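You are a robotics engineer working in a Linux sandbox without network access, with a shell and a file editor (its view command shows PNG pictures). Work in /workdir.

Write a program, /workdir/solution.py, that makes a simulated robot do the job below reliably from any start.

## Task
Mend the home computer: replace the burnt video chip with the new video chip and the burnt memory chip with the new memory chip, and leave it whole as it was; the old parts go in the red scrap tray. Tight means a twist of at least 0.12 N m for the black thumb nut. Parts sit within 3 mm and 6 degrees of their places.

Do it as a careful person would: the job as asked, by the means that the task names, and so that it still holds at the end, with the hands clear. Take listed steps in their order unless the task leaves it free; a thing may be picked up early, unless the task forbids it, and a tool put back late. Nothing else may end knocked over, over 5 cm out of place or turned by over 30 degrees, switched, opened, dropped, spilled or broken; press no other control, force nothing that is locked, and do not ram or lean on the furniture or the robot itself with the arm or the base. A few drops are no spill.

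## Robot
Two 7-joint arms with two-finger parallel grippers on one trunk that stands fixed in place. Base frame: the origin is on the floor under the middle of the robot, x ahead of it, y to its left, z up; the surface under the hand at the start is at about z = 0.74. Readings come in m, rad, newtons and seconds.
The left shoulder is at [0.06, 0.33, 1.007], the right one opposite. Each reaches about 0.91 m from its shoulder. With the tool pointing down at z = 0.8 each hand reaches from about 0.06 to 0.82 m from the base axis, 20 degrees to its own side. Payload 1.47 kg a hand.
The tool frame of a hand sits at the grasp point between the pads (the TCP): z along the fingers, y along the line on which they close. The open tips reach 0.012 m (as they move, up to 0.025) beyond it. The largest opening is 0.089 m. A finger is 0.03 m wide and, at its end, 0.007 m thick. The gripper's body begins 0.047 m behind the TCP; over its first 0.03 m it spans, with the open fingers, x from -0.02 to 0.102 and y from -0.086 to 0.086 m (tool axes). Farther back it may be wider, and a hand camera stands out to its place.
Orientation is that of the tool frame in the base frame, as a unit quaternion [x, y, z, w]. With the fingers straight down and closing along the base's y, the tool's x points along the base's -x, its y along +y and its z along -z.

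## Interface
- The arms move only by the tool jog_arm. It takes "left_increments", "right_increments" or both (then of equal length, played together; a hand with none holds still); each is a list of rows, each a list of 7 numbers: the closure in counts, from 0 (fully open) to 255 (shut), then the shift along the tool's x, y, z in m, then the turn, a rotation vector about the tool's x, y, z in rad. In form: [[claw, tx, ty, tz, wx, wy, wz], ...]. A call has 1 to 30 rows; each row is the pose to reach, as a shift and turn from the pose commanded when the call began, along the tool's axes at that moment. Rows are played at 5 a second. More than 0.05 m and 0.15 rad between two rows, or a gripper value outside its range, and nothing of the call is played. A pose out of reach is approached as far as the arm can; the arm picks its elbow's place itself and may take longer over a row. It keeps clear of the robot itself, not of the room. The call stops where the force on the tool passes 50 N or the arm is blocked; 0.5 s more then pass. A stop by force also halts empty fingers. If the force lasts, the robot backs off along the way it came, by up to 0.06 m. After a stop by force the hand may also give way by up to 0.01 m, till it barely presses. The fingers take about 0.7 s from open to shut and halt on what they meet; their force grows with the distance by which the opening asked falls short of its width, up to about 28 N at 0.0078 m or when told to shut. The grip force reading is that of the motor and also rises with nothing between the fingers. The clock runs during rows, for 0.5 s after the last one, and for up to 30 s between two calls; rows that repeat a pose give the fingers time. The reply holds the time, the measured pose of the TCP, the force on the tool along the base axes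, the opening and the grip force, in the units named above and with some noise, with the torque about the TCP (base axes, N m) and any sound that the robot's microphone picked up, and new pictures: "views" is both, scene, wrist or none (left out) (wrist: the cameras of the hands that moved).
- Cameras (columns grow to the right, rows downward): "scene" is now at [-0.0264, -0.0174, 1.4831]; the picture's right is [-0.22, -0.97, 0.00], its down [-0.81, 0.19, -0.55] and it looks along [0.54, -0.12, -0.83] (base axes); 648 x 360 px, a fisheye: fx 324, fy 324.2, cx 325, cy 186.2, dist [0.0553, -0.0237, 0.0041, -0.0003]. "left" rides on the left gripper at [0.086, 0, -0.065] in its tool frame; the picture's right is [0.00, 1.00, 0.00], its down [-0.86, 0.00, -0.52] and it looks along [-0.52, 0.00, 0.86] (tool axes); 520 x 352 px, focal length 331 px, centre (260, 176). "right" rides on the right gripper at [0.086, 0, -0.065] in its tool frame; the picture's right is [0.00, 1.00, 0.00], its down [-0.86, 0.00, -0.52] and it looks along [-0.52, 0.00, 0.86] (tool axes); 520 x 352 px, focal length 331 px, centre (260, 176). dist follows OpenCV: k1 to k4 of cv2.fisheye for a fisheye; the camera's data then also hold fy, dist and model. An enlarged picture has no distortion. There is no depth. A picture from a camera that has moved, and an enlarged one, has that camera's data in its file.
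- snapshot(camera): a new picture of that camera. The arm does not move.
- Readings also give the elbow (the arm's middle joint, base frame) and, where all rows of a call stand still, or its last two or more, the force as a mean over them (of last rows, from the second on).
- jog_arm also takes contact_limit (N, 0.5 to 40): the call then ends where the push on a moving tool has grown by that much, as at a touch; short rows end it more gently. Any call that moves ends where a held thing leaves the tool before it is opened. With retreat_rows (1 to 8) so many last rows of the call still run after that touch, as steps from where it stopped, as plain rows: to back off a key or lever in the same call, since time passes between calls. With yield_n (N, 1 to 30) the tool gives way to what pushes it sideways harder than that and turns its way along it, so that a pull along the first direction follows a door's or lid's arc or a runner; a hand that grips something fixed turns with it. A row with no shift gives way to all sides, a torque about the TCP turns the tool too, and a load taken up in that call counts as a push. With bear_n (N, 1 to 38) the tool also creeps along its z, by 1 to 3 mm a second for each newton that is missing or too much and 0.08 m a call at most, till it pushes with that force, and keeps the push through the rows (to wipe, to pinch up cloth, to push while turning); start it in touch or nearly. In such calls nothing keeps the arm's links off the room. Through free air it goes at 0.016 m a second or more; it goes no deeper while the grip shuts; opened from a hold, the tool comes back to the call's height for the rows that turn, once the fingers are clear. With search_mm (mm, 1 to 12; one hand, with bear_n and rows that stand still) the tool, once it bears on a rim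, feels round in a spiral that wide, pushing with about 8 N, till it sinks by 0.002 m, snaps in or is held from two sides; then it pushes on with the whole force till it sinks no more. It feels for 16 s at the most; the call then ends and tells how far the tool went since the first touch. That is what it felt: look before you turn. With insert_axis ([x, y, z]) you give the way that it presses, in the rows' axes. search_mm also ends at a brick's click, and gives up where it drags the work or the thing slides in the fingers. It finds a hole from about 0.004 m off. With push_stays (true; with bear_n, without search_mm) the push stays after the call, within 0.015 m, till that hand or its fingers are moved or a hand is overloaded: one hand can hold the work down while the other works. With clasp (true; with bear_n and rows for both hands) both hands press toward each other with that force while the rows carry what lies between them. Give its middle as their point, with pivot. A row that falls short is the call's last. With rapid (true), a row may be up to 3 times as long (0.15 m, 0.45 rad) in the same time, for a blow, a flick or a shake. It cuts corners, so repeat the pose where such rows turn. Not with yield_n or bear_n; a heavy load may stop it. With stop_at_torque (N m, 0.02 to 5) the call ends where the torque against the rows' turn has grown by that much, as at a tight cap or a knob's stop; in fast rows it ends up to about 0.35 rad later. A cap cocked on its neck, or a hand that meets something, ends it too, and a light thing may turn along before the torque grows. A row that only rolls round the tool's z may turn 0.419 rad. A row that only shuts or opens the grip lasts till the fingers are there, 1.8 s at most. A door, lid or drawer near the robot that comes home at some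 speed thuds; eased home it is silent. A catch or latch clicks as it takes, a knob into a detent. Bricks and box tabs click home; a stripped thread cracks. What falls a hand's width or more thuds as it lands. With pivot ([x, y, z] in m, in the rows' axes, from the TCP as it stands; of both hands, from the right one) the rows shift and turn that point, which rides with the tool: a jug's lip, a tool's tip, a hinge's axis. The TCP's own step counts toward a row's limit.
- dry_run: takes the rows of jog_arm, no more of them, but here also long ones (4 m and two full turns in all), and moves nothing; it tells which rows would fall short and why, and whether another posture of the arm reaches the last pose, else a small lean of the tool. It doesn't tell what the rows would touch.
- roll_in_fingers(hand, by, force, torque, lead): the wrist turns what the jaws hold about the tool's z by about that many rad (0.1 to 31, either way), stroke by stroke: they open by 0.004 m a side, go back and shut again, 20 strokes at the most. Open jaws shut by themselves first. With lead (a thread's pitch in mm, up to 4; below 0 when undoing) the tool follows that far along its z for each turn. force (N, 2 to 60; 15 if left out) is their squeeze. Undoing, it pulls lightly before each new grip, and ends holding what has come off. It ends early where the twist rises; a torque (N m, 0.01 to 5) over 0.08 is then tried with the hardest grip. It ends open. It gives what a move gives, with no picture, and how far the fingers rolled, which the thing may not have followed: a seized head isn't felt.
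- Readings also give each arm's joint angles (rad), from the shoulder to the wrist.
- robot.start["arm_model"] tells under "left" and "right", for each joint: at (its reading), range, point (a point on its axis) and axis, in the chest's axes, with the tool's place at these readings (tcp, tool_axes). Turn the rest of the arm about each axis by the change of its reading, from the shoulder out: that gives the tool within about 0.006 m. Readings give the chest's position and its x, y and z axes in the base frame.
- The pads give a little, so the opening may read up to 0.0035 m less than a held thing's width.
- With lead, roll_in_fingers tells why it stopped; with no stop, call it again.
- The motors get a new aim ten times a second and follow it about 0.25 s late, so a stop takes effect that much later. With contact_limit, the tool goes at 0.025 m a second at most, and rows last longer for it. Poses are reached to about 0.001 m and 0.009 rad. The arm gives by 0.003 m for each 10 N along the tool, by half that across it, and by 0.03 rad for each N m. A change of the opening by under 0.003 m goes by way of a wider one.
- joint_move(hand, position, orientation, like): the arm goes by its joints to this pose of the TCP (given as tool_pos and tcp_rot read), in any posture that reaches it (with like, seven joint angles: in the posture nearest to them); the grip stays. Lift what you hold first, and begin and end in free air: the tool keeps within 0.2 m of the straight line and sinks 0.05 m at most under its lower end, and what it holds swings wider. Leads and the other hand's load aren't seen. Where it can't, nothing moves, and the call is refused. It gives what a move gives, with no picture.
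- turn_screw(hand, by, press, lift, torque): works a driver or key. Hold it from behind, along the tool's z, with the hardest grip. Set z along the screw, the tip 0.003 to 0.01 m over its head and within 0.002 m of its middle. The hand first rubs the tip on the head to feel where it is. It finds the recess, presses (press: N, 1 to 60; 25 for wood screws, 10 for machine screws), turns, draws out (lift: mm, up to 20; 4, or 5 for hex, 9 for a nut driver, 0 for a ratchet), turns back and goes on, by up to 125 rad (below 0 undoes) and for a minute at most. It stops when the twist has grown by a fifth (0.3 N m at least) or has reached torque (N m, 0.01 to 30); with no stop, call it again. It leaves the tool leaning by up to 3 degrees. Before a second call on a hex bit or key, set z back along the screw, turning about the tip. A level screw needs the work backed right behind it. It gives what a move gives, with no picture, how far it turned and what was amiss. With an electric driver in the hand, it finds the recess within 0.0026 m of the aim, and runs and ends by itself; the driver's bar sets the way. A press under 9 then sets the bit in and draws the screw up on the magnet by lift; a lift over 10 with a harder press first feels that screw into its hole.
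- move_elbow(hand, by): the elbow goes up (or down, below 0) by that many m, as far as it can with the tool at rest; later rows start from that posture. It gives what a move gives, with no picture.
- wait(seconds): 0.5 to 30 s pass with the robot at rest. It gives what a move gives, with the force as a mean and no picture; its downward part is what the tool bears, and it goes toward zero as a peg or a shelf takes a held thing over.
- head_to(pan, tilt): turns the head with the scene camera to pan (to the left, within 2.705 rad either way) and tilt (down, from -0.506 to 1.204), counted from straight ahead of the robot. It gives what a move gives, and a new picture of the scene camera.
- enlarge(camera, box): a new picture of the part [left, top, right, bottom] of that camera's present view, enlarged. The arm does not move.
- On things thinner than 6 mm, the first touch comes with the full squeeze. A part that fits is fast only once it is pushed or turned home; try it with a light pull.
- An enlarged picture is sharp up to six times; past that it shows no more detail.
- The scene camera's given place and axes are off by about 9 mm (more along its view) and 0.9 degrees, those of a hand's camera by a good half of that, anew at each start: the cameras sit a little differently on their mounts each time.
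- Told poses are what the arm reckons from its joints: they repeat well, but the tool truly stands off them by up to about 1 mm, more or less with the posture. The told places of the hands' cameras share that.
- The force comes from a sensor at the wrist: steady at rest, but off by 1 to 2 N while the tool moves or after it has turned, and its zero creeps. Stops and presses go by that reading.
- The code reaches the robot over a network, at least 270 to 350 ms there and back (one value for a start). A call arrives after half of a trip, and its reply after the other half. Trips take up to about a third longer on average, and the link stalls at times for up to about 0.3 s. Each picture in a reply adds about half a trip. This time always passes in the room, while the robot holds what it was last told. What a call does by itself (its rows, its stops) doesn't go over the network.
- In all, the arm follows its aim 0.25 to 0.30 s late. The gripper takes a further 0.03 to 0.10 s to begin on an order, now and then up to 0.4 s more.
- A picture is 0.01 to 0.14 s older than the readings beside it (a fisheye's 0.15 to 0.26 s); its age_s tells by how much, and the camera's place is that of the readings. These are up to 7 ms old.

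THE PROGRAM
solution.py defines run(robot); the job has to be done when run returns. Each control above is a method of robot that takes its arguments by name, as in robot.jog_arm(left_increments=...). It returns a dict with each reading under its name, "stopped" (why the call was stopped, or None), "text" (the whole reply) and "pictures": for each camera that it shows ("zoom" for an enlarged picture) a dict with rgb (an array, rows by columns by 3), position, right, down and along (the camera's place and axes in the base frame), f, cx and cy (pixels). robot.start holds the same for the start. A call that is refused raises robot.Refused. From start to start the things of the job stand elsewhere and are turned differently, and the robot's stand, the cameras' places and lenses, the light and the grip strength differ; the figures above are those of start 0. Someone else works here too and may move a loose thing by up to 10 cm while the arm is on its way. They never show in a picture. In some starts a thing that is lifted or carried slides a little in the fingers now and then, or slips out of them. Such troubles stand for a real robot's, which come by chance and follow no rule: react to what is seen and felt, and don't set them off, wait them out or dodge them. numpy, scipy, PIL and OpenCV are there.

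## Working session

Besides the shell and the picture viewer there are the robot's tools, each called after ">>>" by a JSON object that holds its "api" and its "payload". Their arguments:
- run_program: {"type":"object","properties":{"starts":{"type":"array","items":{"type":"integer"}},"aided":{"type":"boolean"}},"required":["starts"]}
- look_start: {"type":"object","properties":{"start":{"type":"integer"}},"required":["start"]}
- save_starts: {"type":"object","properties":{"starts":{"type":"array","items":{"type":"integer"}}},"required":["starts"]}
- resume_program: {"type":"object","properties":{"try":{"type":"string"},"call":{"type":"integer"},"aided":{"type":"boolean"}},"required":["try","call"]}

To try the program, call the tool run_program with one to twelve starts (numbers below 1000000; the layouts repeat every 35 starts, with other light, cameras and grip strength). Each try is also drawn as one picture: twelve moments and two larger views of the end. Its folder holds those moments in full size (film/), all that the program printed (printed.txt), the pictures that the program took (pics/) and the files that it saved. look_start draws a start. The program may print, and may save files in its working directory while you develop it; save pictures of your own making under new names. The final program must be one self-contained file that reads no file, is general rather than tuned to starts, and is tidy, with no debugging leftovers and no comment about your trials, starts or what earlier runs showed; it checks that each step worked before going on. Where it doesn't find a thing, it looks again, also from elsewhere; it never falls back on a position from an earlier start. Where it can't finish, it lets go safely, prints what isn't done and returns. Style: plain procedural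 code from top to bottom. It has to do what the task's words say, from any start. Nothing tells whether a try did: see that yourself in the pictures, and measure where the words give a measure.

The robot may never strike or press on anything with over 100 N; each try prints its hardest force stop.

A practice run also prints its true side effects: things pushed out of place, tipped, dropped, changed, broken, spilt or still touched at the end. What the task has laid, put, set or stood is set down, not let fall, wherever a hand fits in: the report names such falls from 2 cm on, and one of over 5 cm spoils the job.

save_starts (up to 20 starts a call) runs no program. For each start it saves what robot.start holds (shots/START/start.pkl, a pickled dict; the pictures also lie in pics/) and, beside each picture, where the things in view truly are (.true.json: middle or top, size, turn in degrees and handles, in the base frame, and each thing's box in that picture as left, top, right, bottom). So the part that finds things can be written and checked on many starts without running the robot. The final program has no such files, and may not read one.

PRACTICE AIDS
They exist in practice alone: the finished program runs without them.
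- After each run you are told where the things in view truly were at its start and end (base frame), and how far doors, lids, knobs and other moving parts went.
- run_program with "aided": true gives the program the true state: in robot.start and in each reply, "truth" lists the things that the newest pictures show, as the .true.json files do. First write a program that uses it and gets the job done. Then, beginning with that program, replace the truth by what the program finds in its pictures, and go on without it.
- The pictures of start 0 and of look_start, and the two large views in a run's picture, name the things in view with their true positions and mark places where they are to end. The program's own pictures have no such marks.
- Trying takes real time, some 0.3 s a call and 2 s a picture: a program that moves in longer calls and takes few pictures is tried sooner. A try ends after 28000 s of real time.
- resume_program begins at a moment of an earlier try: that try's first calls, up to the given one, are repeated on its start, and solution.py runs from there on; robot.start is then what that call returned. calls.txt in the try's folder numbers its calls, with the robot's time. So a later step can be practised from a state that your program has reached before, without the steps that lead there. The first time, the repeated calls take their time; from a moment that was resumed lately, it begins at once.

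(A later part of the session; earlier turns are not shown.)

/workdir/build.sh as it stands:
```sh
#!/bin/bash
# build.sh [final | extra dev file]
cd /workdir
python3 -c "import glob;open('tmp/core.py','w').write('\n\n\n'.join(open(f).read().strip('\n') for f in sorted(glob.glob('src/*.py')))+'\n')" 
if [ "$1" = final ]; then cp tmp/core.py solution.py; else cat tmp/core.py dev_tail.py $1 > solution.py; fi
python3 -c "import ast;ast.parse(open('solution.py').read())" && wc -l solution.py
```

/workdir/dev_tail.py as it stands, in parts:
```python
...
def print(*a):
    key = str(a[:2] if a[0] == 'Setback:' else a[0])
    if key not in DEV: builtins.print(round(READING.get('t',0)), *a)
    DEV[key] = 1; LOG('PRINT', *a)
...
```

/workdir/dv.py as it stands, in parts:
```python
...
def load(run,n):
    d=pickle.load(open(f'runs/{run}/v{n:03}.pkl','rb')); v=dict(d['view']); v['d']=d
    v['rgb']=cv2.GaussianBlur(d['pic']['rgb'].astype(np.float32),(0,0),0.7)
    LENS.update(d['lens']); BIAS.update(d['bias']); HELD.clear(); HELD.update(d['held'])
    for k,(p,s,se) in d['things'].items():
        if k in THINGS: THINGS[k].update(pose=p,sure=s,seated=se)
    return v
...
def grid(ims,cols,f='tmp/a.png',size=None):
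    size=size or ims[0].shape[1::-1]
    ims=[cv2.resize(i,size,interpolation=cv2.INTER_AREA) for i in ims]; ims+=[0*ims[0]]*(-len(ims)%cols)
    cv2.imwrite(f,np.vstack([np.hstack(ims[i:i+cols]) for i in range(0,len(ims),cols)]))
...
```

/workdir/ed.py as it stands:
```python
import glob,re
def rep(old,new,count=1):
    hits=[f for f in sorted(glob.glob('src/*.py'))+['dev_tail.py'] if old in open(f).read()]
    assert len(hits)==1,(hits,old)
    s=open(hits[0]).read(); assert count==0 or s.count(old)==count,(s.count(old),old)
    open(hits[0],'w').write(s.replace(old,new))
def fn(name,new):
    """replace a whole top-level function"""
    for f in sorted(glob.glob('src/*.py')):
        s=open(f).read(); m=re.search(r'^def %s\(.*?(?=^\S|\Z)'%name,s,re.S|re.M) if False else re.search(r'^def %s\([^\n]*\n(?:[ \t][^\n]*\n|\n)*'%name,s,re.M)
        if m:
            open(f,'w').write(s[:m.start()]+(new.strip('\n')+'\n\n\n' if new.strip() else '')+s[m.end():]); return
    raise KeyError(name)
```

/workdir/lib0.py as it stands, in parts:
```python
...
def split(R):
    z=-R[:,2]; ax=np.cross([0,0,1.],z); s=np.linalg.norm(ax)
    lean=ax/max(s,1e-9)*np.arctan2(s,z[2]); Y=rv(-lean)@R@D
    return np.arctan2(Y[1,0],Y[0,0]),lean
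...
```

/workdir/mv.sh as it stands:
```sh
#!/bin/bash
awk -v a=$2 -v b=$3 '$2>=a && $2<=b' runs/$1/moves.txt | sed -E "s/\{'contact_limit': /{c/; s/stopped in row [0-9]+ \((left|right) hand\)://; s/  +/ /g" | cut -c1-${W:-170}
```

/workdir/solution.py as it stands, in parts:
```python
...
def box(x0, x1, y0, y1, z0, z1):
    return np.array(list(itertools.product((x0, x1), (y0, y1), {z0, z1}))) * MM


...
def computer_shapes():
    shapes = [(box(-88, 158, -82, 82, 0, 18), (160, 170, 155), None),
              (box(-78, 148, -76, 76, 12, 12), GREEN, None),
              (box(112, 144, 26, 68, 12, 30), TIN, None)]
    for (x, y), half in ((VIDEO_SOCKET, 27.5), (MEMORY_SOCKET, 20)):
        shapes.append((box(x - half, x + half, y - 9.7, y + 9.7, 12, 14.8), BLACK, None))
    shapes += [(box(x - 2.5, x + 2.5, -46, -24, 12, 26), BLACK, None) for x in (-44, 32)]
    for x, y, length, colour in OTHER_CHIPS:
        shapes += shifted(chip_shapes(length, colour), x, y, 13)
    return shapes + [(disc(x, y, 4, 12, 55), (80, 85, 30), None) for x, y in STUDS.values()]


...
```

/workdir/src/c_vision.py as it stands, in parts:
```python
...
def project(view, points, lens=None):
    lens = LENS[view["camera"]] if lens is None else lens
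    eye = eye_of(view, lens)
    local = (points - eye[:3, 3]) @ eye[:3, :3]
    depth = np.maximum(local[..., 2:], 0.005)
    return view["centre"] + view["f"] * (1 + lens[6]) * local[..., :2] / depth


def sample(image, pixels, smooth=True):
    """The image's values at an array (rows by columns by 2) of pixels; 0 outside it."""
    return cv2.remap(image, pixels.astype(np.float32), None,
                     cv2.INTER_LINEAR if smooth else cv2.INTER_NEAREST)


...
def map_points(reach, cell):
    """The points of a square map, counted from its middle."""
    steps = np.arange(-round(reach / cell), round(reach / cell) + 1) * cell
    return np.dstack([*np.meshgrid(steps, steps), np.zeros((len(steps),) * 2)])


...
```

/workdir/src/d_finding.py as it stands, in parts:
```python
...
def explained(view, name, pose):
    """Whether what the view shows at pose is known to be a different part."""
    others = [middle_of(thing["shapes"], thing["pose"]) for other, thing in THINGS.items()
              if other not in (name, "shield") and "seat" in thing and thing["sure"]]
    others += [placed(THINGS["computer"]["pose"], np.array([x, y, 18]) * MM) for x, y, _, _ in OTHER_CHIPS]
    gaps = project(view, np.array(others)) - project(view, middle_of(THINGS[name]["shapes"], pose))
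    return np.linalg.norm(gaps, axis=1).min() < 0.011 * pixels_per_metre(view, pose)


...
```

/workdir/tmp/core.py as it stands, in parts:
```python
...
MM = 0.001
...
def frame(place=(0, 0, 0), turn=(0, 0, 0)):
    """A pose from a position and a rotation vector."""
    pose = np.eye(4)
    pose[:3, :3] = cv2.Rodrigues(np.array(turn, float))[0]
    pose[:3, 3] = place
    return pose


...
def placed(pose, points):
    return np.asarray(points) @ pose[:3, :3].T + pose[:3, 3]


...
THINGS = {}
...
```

View /workdir/tmp/a.png

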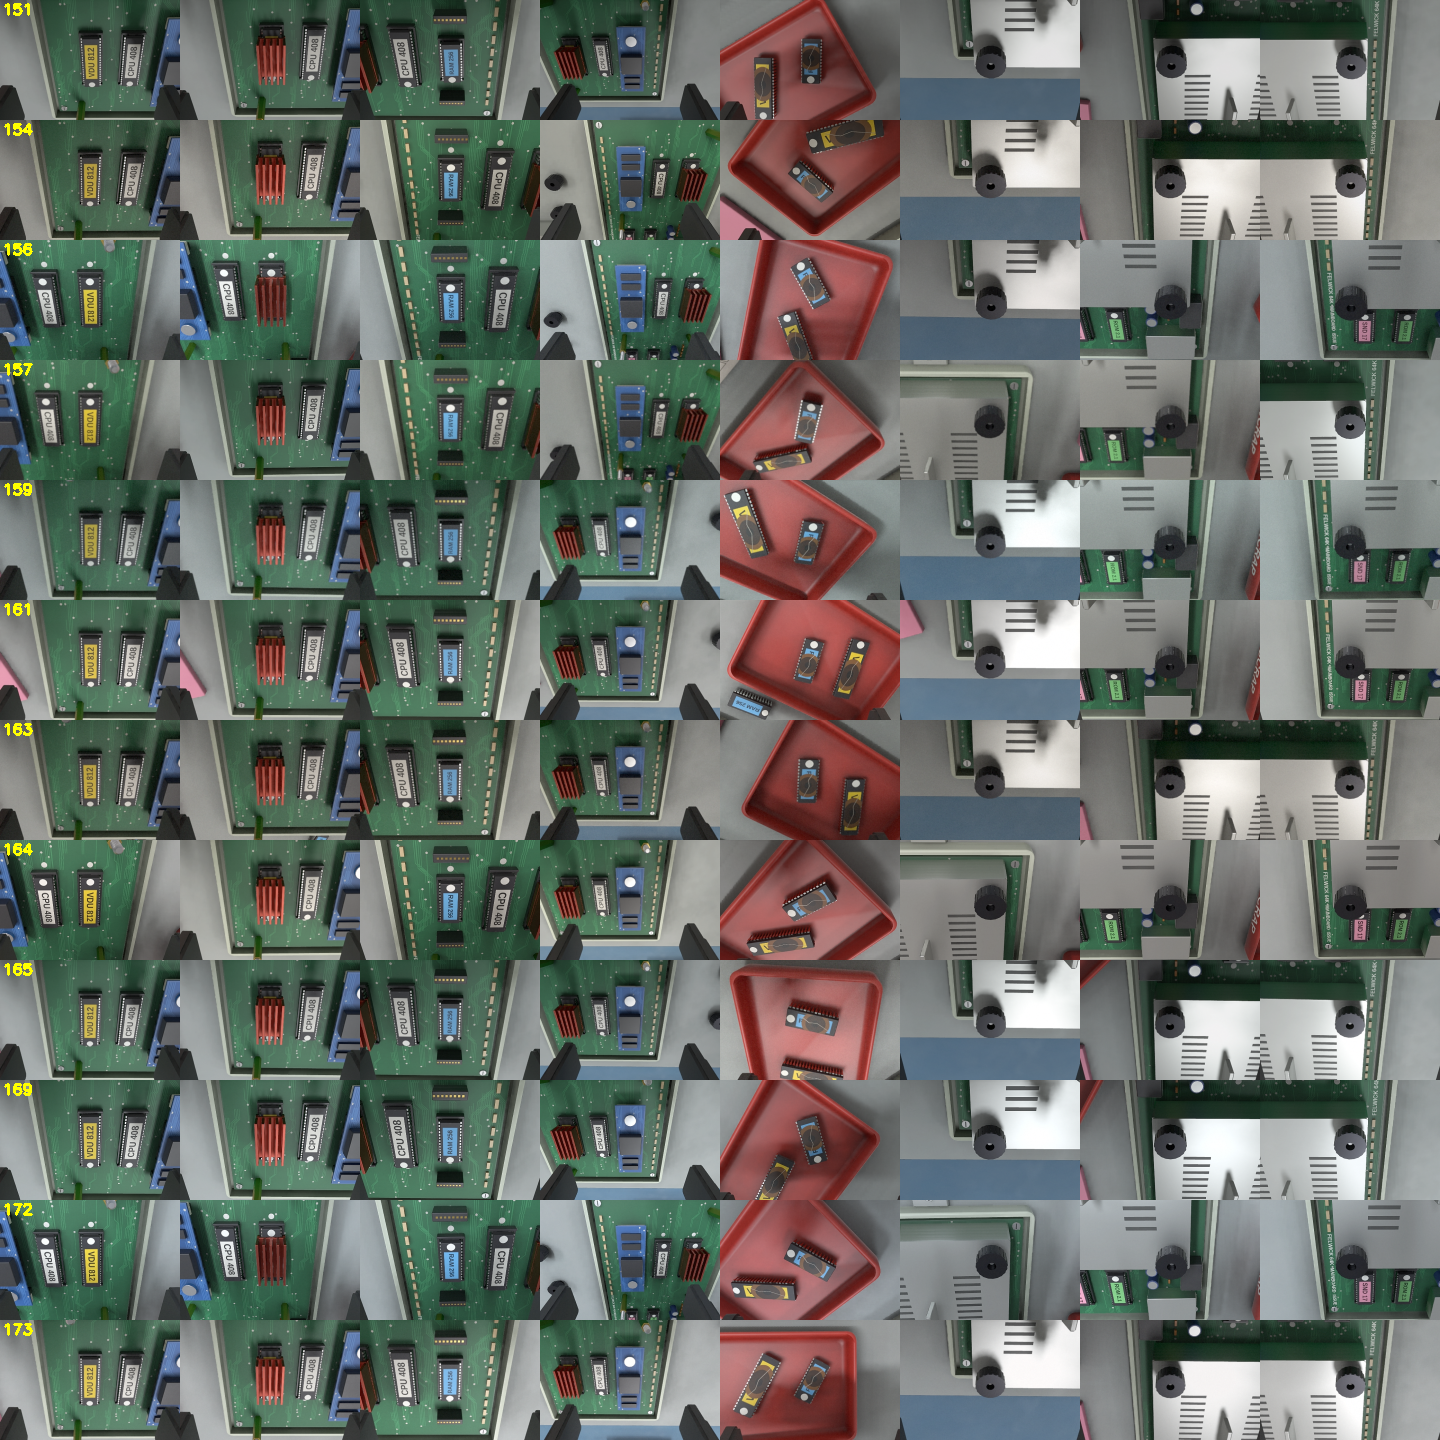

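```bash
cd /workdir && cat > tmp/tq.py <<'E'
import re,glob,sys
for d in sorted(glob.glob('runs/%s*'%sys.argv[1])):
    M=[l for l in open(d+'/moves.txt')]; out=[]
    for l in open(d+'/log.txt'):
        if ' screw_on ' in l:
            t=float(l.split()[0]); k=[i for i,x in enumerate(M) if float(x.split()[1])<=t+0.05][-1]
            mz=lambda x: round(100*float(re.search(r'Mz (\S+)',x)[1])); op=lambda x: round(1e4*float(re.search(r'op (\S+)',x)[1]))-180
            j=k-2
            while op(M[j])<50: j-=1
            out.append('%s(%d) %s (%d)'%(M[k].split()[2],mz(M[j]),' '.join(str(mz(x)) for x in M[j+1:k-1]),mz(M[k-1])))
    print(d[-3:],' | '.join(out))
E
python3 tmp/tq.py 031; ./mv.sh 031_start163 724 729;./mv.sh 031_start163 744 750
```

```text
151 l(0) -1 17 7 5 -6 20 (-1) | l(0) 3 36 (0) | l(-1) -3 5 -3 14 36 (0)
154 l(2) 1 9 0 -1 18 30 (0) | l(1) -8 -2 16 29 (1) | l(1) 3 13 15 -5 -2 14 33 (2)
156 l(0) 12 14 18 (0) | r(1) 2 7 1 1 13 34 (1) | r(1) 7 24 (1)
157 r(5) 11 22 20 12 0 14 34 (4) | r(4) 5 21 15 7 4 20 29 (4) | l(0) 8 24 (0)
159 l(0) -2 2 27 (0) | r(0) -1 31 (0) | r(0) -6 32 (0)
161 l(-1) -7 9 32 (0) | r(2) 3 36 (2) | r(2) 6 28 (2)
163 l(0) 1 11 7 -4 8 34 (-1) | l(0) -3 8 3 -4 15 31 (-1) | l(-1) -9 29 (0)
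164 r(-4) -3 13 9 4 -2 -6 10 23 (-5) | r(-4) -10 8 5 3 -2 12 31 (-5) | r(-5) -7 37 (-5)
165 l(-1) 8 22 (-1) | l(1) 6 27 (0) | l(0) 11 20 (-1)
169 l(3) 5 16 8 4 5 33 (2) | l(2) 8 30 (2) | l(2) -3 -1 23 (1)
172 r(7) 2 45 (8) | r(6) 11 20 17 14 10 0 20 36 (5) | r(6) 16 33 (5)
173 l(-4) -2 14 (-4) | l(-4) -11 8 25 (-3) | l(-4) -7 26 (-3)
364 724.4 l 6 180 (596.3 184.6 818.6 y73.6 t-0.5) F [-0.2, -0.3, 0.3] Mz 0.0 op 0.0262 0.1 j 1.1 0.7 -1.0 1.8 0.7 1.0 1.1 
365 725.5 l 1 180 (596.8 183.7 785.2 y73.3 t-0.5) F [-0.3, -0.7, 0.2] Mz 0.0 op 0.0262 0.0 j 1.1 0.8 -0.9 1.8 0.8 0.9 1.0 
366 727.5 l 1 180 {c5} (597.2 184.0 768.0 y73.4 t-0.7) F [-0.8, 0.9, 1.8] Mz 0.0 op 0.0262 0.0 j 1.0 0.8 -0.9 1.8 0.8 0.9 1.0 TOUCH
367 728.8 l 2 180 (595.8 184.9 819.3 y73.4 t-0.6) F [-0.2, 0.2, -0.3] Mz 0.0 op 0.0262 0.0 j 1.1 0.7 -1.0 1.8 0.7 1.0 1.1 
376 744.2 l 1 180 (598.2 183.7 767.7 y-106.8 t-0.3) F [-0.2, -0.1, 5.5] Mz 0.01 op 0.0259 0.1 j 0.6 0.6 -0.4 1.9 0.3 0.7 -1.8 
377 745.3 l 1 180 (598.2 183.7 767.7 y-106.8 t-0.3) F [0.2, -0.9, 7.1] Mz 0.01 op 0.0259 1.0 j 0.6 0.6 -0.4 1.9 0.3 0.7 -1.8 
378 746.4 l 1 180 (598.1 183.6 767.7 y-106.3 t-0.2) F [1.0, -0.7, 8.9] Mz -0.02 op 0.0262 0.9 j 0.6 0.6 -0.4 1.9 0.3 0.7 -1.8 
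379 747.6 l 1 255 (598.2 183.6 768.4 y-106.3 t-0.2) F [-0.4, -0.2, 10.9] Mz 0.0 op 0.0163 27.9 j 0.6 0.6 -0.4 1.9 0.3 0.7 -1.8 
380 749.1 l 1 255 {c20} (594.3 184.6 776.5 y-106.3 t-0.9) F [0.2, -0.5, -0.2] Mz 0.01 op 0.016 27.9 j 0.6 0.6 -0.4 1.9 0.3 0.8 -1.8 
```

```bash
cd /workdir && cat dv.py | head -50; grep "sight view3[6-9]\|sight view4[0-1]" runs/031_start163/log.txt | cut -c1-100
```

```text
import pickle,glob,sys,os,time
for f in sorted(glob.glob('src/*.py')): exec(compile(open(f).read(),f,'exec'))
np.set_printoptions(precision=2,suppress=True,linewidth=170)
list_things(); BENCH['places']=map_points(MAP_REACH, MAP_CELL)+MAP_MIDDLE; BENCH['heights']=np.float32(map_points(MAP_REACH, MAP_CELL)[..., 2] + BENCH_Z)
def load(run,n):
    d=pickle.load(open(f'runs/{run}/v{n:03}.pkl','rb')); v=dict(d['view']); v['d']=d
    v['rgb']=cv2.GaussianBlur(d['pic']['rgb'].astype(np.float32),(0,0),0.7)
    LENS.update(d['lens']); BIAS.update(d['bias']); HELD.clear(); HELD.update(d['held'])
    for k,(p,s,se) in d['things'].items():
        if k in THINGS: THINGS[k].update(pose=p,sure=s,seated=se)
    return v
def draw(v,items=(),k=1):
    im=cv2.resize((255*(v['d']['pic']['rgb'][:,:,::-1]/255.)**0.75).astype('u1'),None,fx=k,fy=k,interpolation=cv2.INTER_CUBIC)
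    for shapes,pose in items:
        if isinstance(shapes,str): shapes=THINGS[shapes]['shapes']
        m=trace(v,shapes,pose,1e-3)
        for p in project(v,placed(pose,m['points'])): cv2.circle(im,tuple(int(x) for x in np.round((p+.5)*k-.5)),1 if k>1 else 0,(0,0,255),-1)
    return im
def P(x,y,z,yaw=-90): return frame(np.array((x,y,z))*MM,(0,0,yaw*DEG))
def sh(T): return np.append(T[:3,3]*1000,[yaw_of(T)/DEG,tilt_of(T)/DEG])
def grid(ims,cols,f='tmp/a.png',size=None):
    size=size or ims[0].shape[1::-1]
    ims=[cv2.resize(i,size,interpolation=cv2.INTER_AREA) for i in ims]; ims+=[0*ims[0]]*(-len(ims)%cols)
    cv2.imwrite(f,np.vstack([np.hstack(ims[i:i+cols]) for i in range(0,len(ims),cols)]))
def state(run,call=None):
    fs=sorted(glob.glob(f'runs/{run}/s*.pkl')); f=fs[-1] if call is None else f'runs/{run}/s{call:04}.pkl'
    d=pickle.load(open(f,'rb')); list_things()
    for k,t in d.pop('THINGS').items(): THINGS[k].update({a:t[a] for a in ('pose','sure','seated') if a in t})
    if 'PLAIN' in d: BENCH['bare']=d.pop('PLAIN')['bench']
    SURVEYS[:]=d.pop('SURVEYS',[])
    for k,x in d.items(): globals()[k].clear(); globals()[k].update(x)
    BENCH['places']=map_points(MAP_REACH, MAP_CELL)+MAP_MIDDLE
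def replay(run,n,name,guess=None,pins=False):
    """examine() on the saved views n, n+1 with the state of that moment"""
    t=pickle.load(open(f'runs/{run}/v{n:03}.pkl','rb'))['t']
    calls=[int(l.split()[-3]) for l in open(f'runs/{run}/log.txt') if '>>>' in l and float(l.split()[0])<=t]
    state(run,calls[-1]); map_bench(SURVEYS[0])
    vs=[load(run,n+k) for k in range(3 if pins else 2)]; load(run,n); it=iter(vs); g=globals()
    g['hover']=lambda *a,**k:None; g['look']=lambda *a,**k:next(it); g['hand_for']=lambda p:vs[0]['camera']
    r=(examine_pins if pins else examine)(None,name,THINGS[name]['pose'] if guess is None else guess)
    if r is not None: THINGS[name].update(pose=r,sure=True)
    return r,vs
def draw2(v,shapes,pose,k=1):
    im=draw(v,(),k); m=trace(v,shapes,pose,1.2e-3)
    ok=(abs(misfit(m,pose))<max(1.0,0.4*MM*pixels_per_metre(v,pose)))&(m['strength']>5)
    for p,o,s in zip(project(v,placed(pose,m['points'])),ok,m['strength']): cv2.circle(im,tuple(int(x) for x in np.round((p+.5)*k-.5)),1,(0,255,0) if o else (0,0,255) if s>5 else (0,255,255),-1)
    return im
 695.4  sight view36 [..] [(789.1 -7.7 744.0 y-149.6 t0.0) (787.3 -7.7 751.1 y0.0 t24.0) (790.9 -7.7
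 702.1  sight view37 [..] [(791.4 -9.4 742.3 y-150.7 t3.2)] 0.0200 0.2618 -> (791.8 -7.6 744.9 y-150
 713.2  sight view38 [..] [(588.7 176.2 740.0 y-107.5 t0.0) (586.9 176.2 747.1 y0.0 t24.0) (590.6 17
 719.8  sight view39 [..] [(594.5 178.9 738.4 y-106.5 t1.8)] 0.0200 0.2618 -> (596.0 178.9 740.9 y-1
 736.0  sight view40 [..] [(595.7 178.2 740.0 y-106.6 t0.0) (593.9 178.2 747.1 y0.0 t24.0) (597.5 17
 763.8  sight view41 [..] [(413.4 -15.1 740.0 y-89.9 t0.0) (411.6 -15.1 747.1 y0.0 t24.0) (415.2 -15
```

```bash
cd /workdir && cat > tmp/tab.py <<'E'
exec(open('dv.py').read())
ims=[]
for n,x in ((38,-100),(39,-100),(40,-100),(13,170),(8,170),(9,170)):
    v=load('031_start163',n); c=load('031_start163',40) and THINGS['computer']['pose']
    px=project(v,placed(c@frame((x*MM,0,2*MM)),map_points(0.03,0.00015)))
    im=sample(v['rgb'],px)[:,:,::-1].clip(0,255).astype('u1').copy()
    for k in range(-30,31,10):
        p=int(200+k/0.15); cv2.line(im,(p,0),(p,12),(0,0,255)); cv2.putText(im,str(x+k),(p,24),0,0.4,(0,0,255)); cv2.line(im,(0,p),(12,p),(0,0,255)); cv2.putText(im,str(k),(14,p),0,0.4,(0,0,255))
    ims.append(im)
grid(ims,3)
E
python3 tmp/tab.py
```

```text
(no output)
```

View /workdir/tmp/a.png

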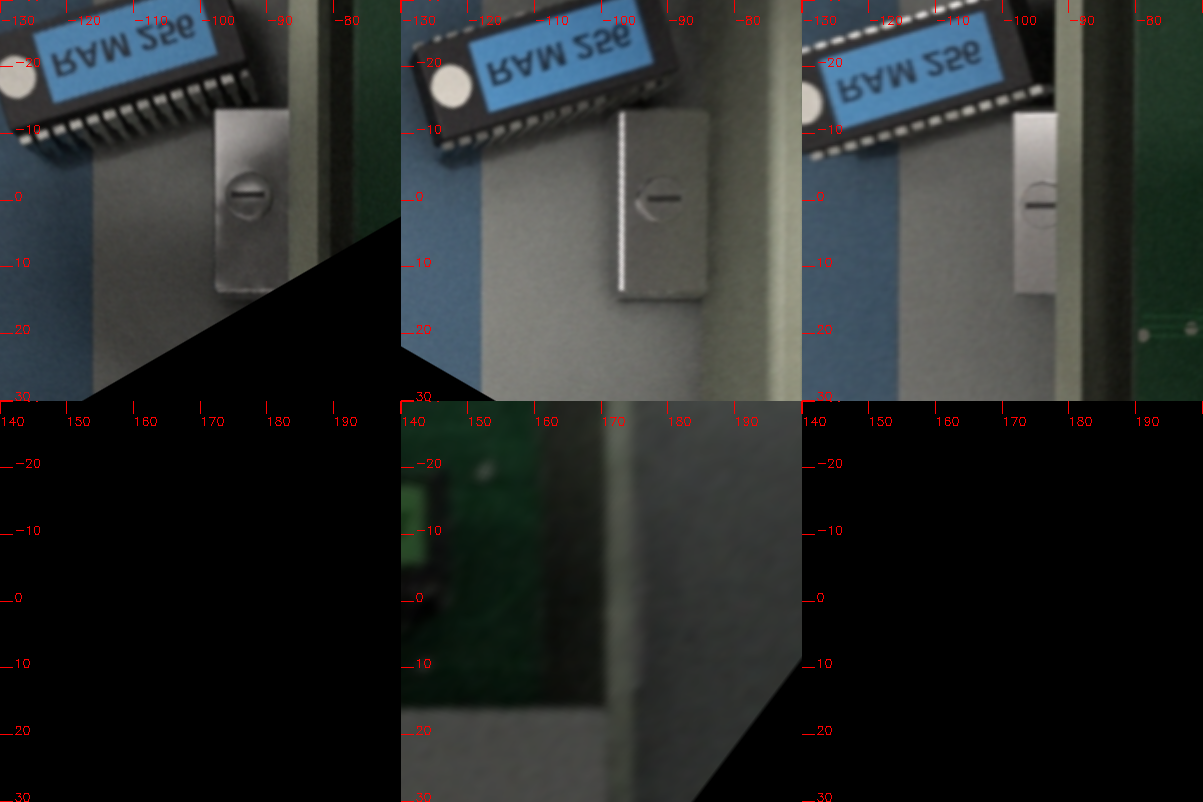

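```bash
cd /workdir && cat > tmp/e1.py <<'E'
from ed import *
rep('''    shapes = [(box(-88, 158, -82, 82, 0, 18), (160, 170, 155), None),
''','''    shapes = [(box(-98, 168, -14, 14, 0, 3), None, None),
              (box(-88, 158, -82, 82, 0, 18), (160, 170, 155), None),
''')
E
PYTHONPATH=. python3 tmp/e1.py; mkdir -p keep && ./build.sh final && cp solution.py keep/v031.py; ./build.sh x_slip.py
```

```text
1798 solution.py
1908 solution.py
```

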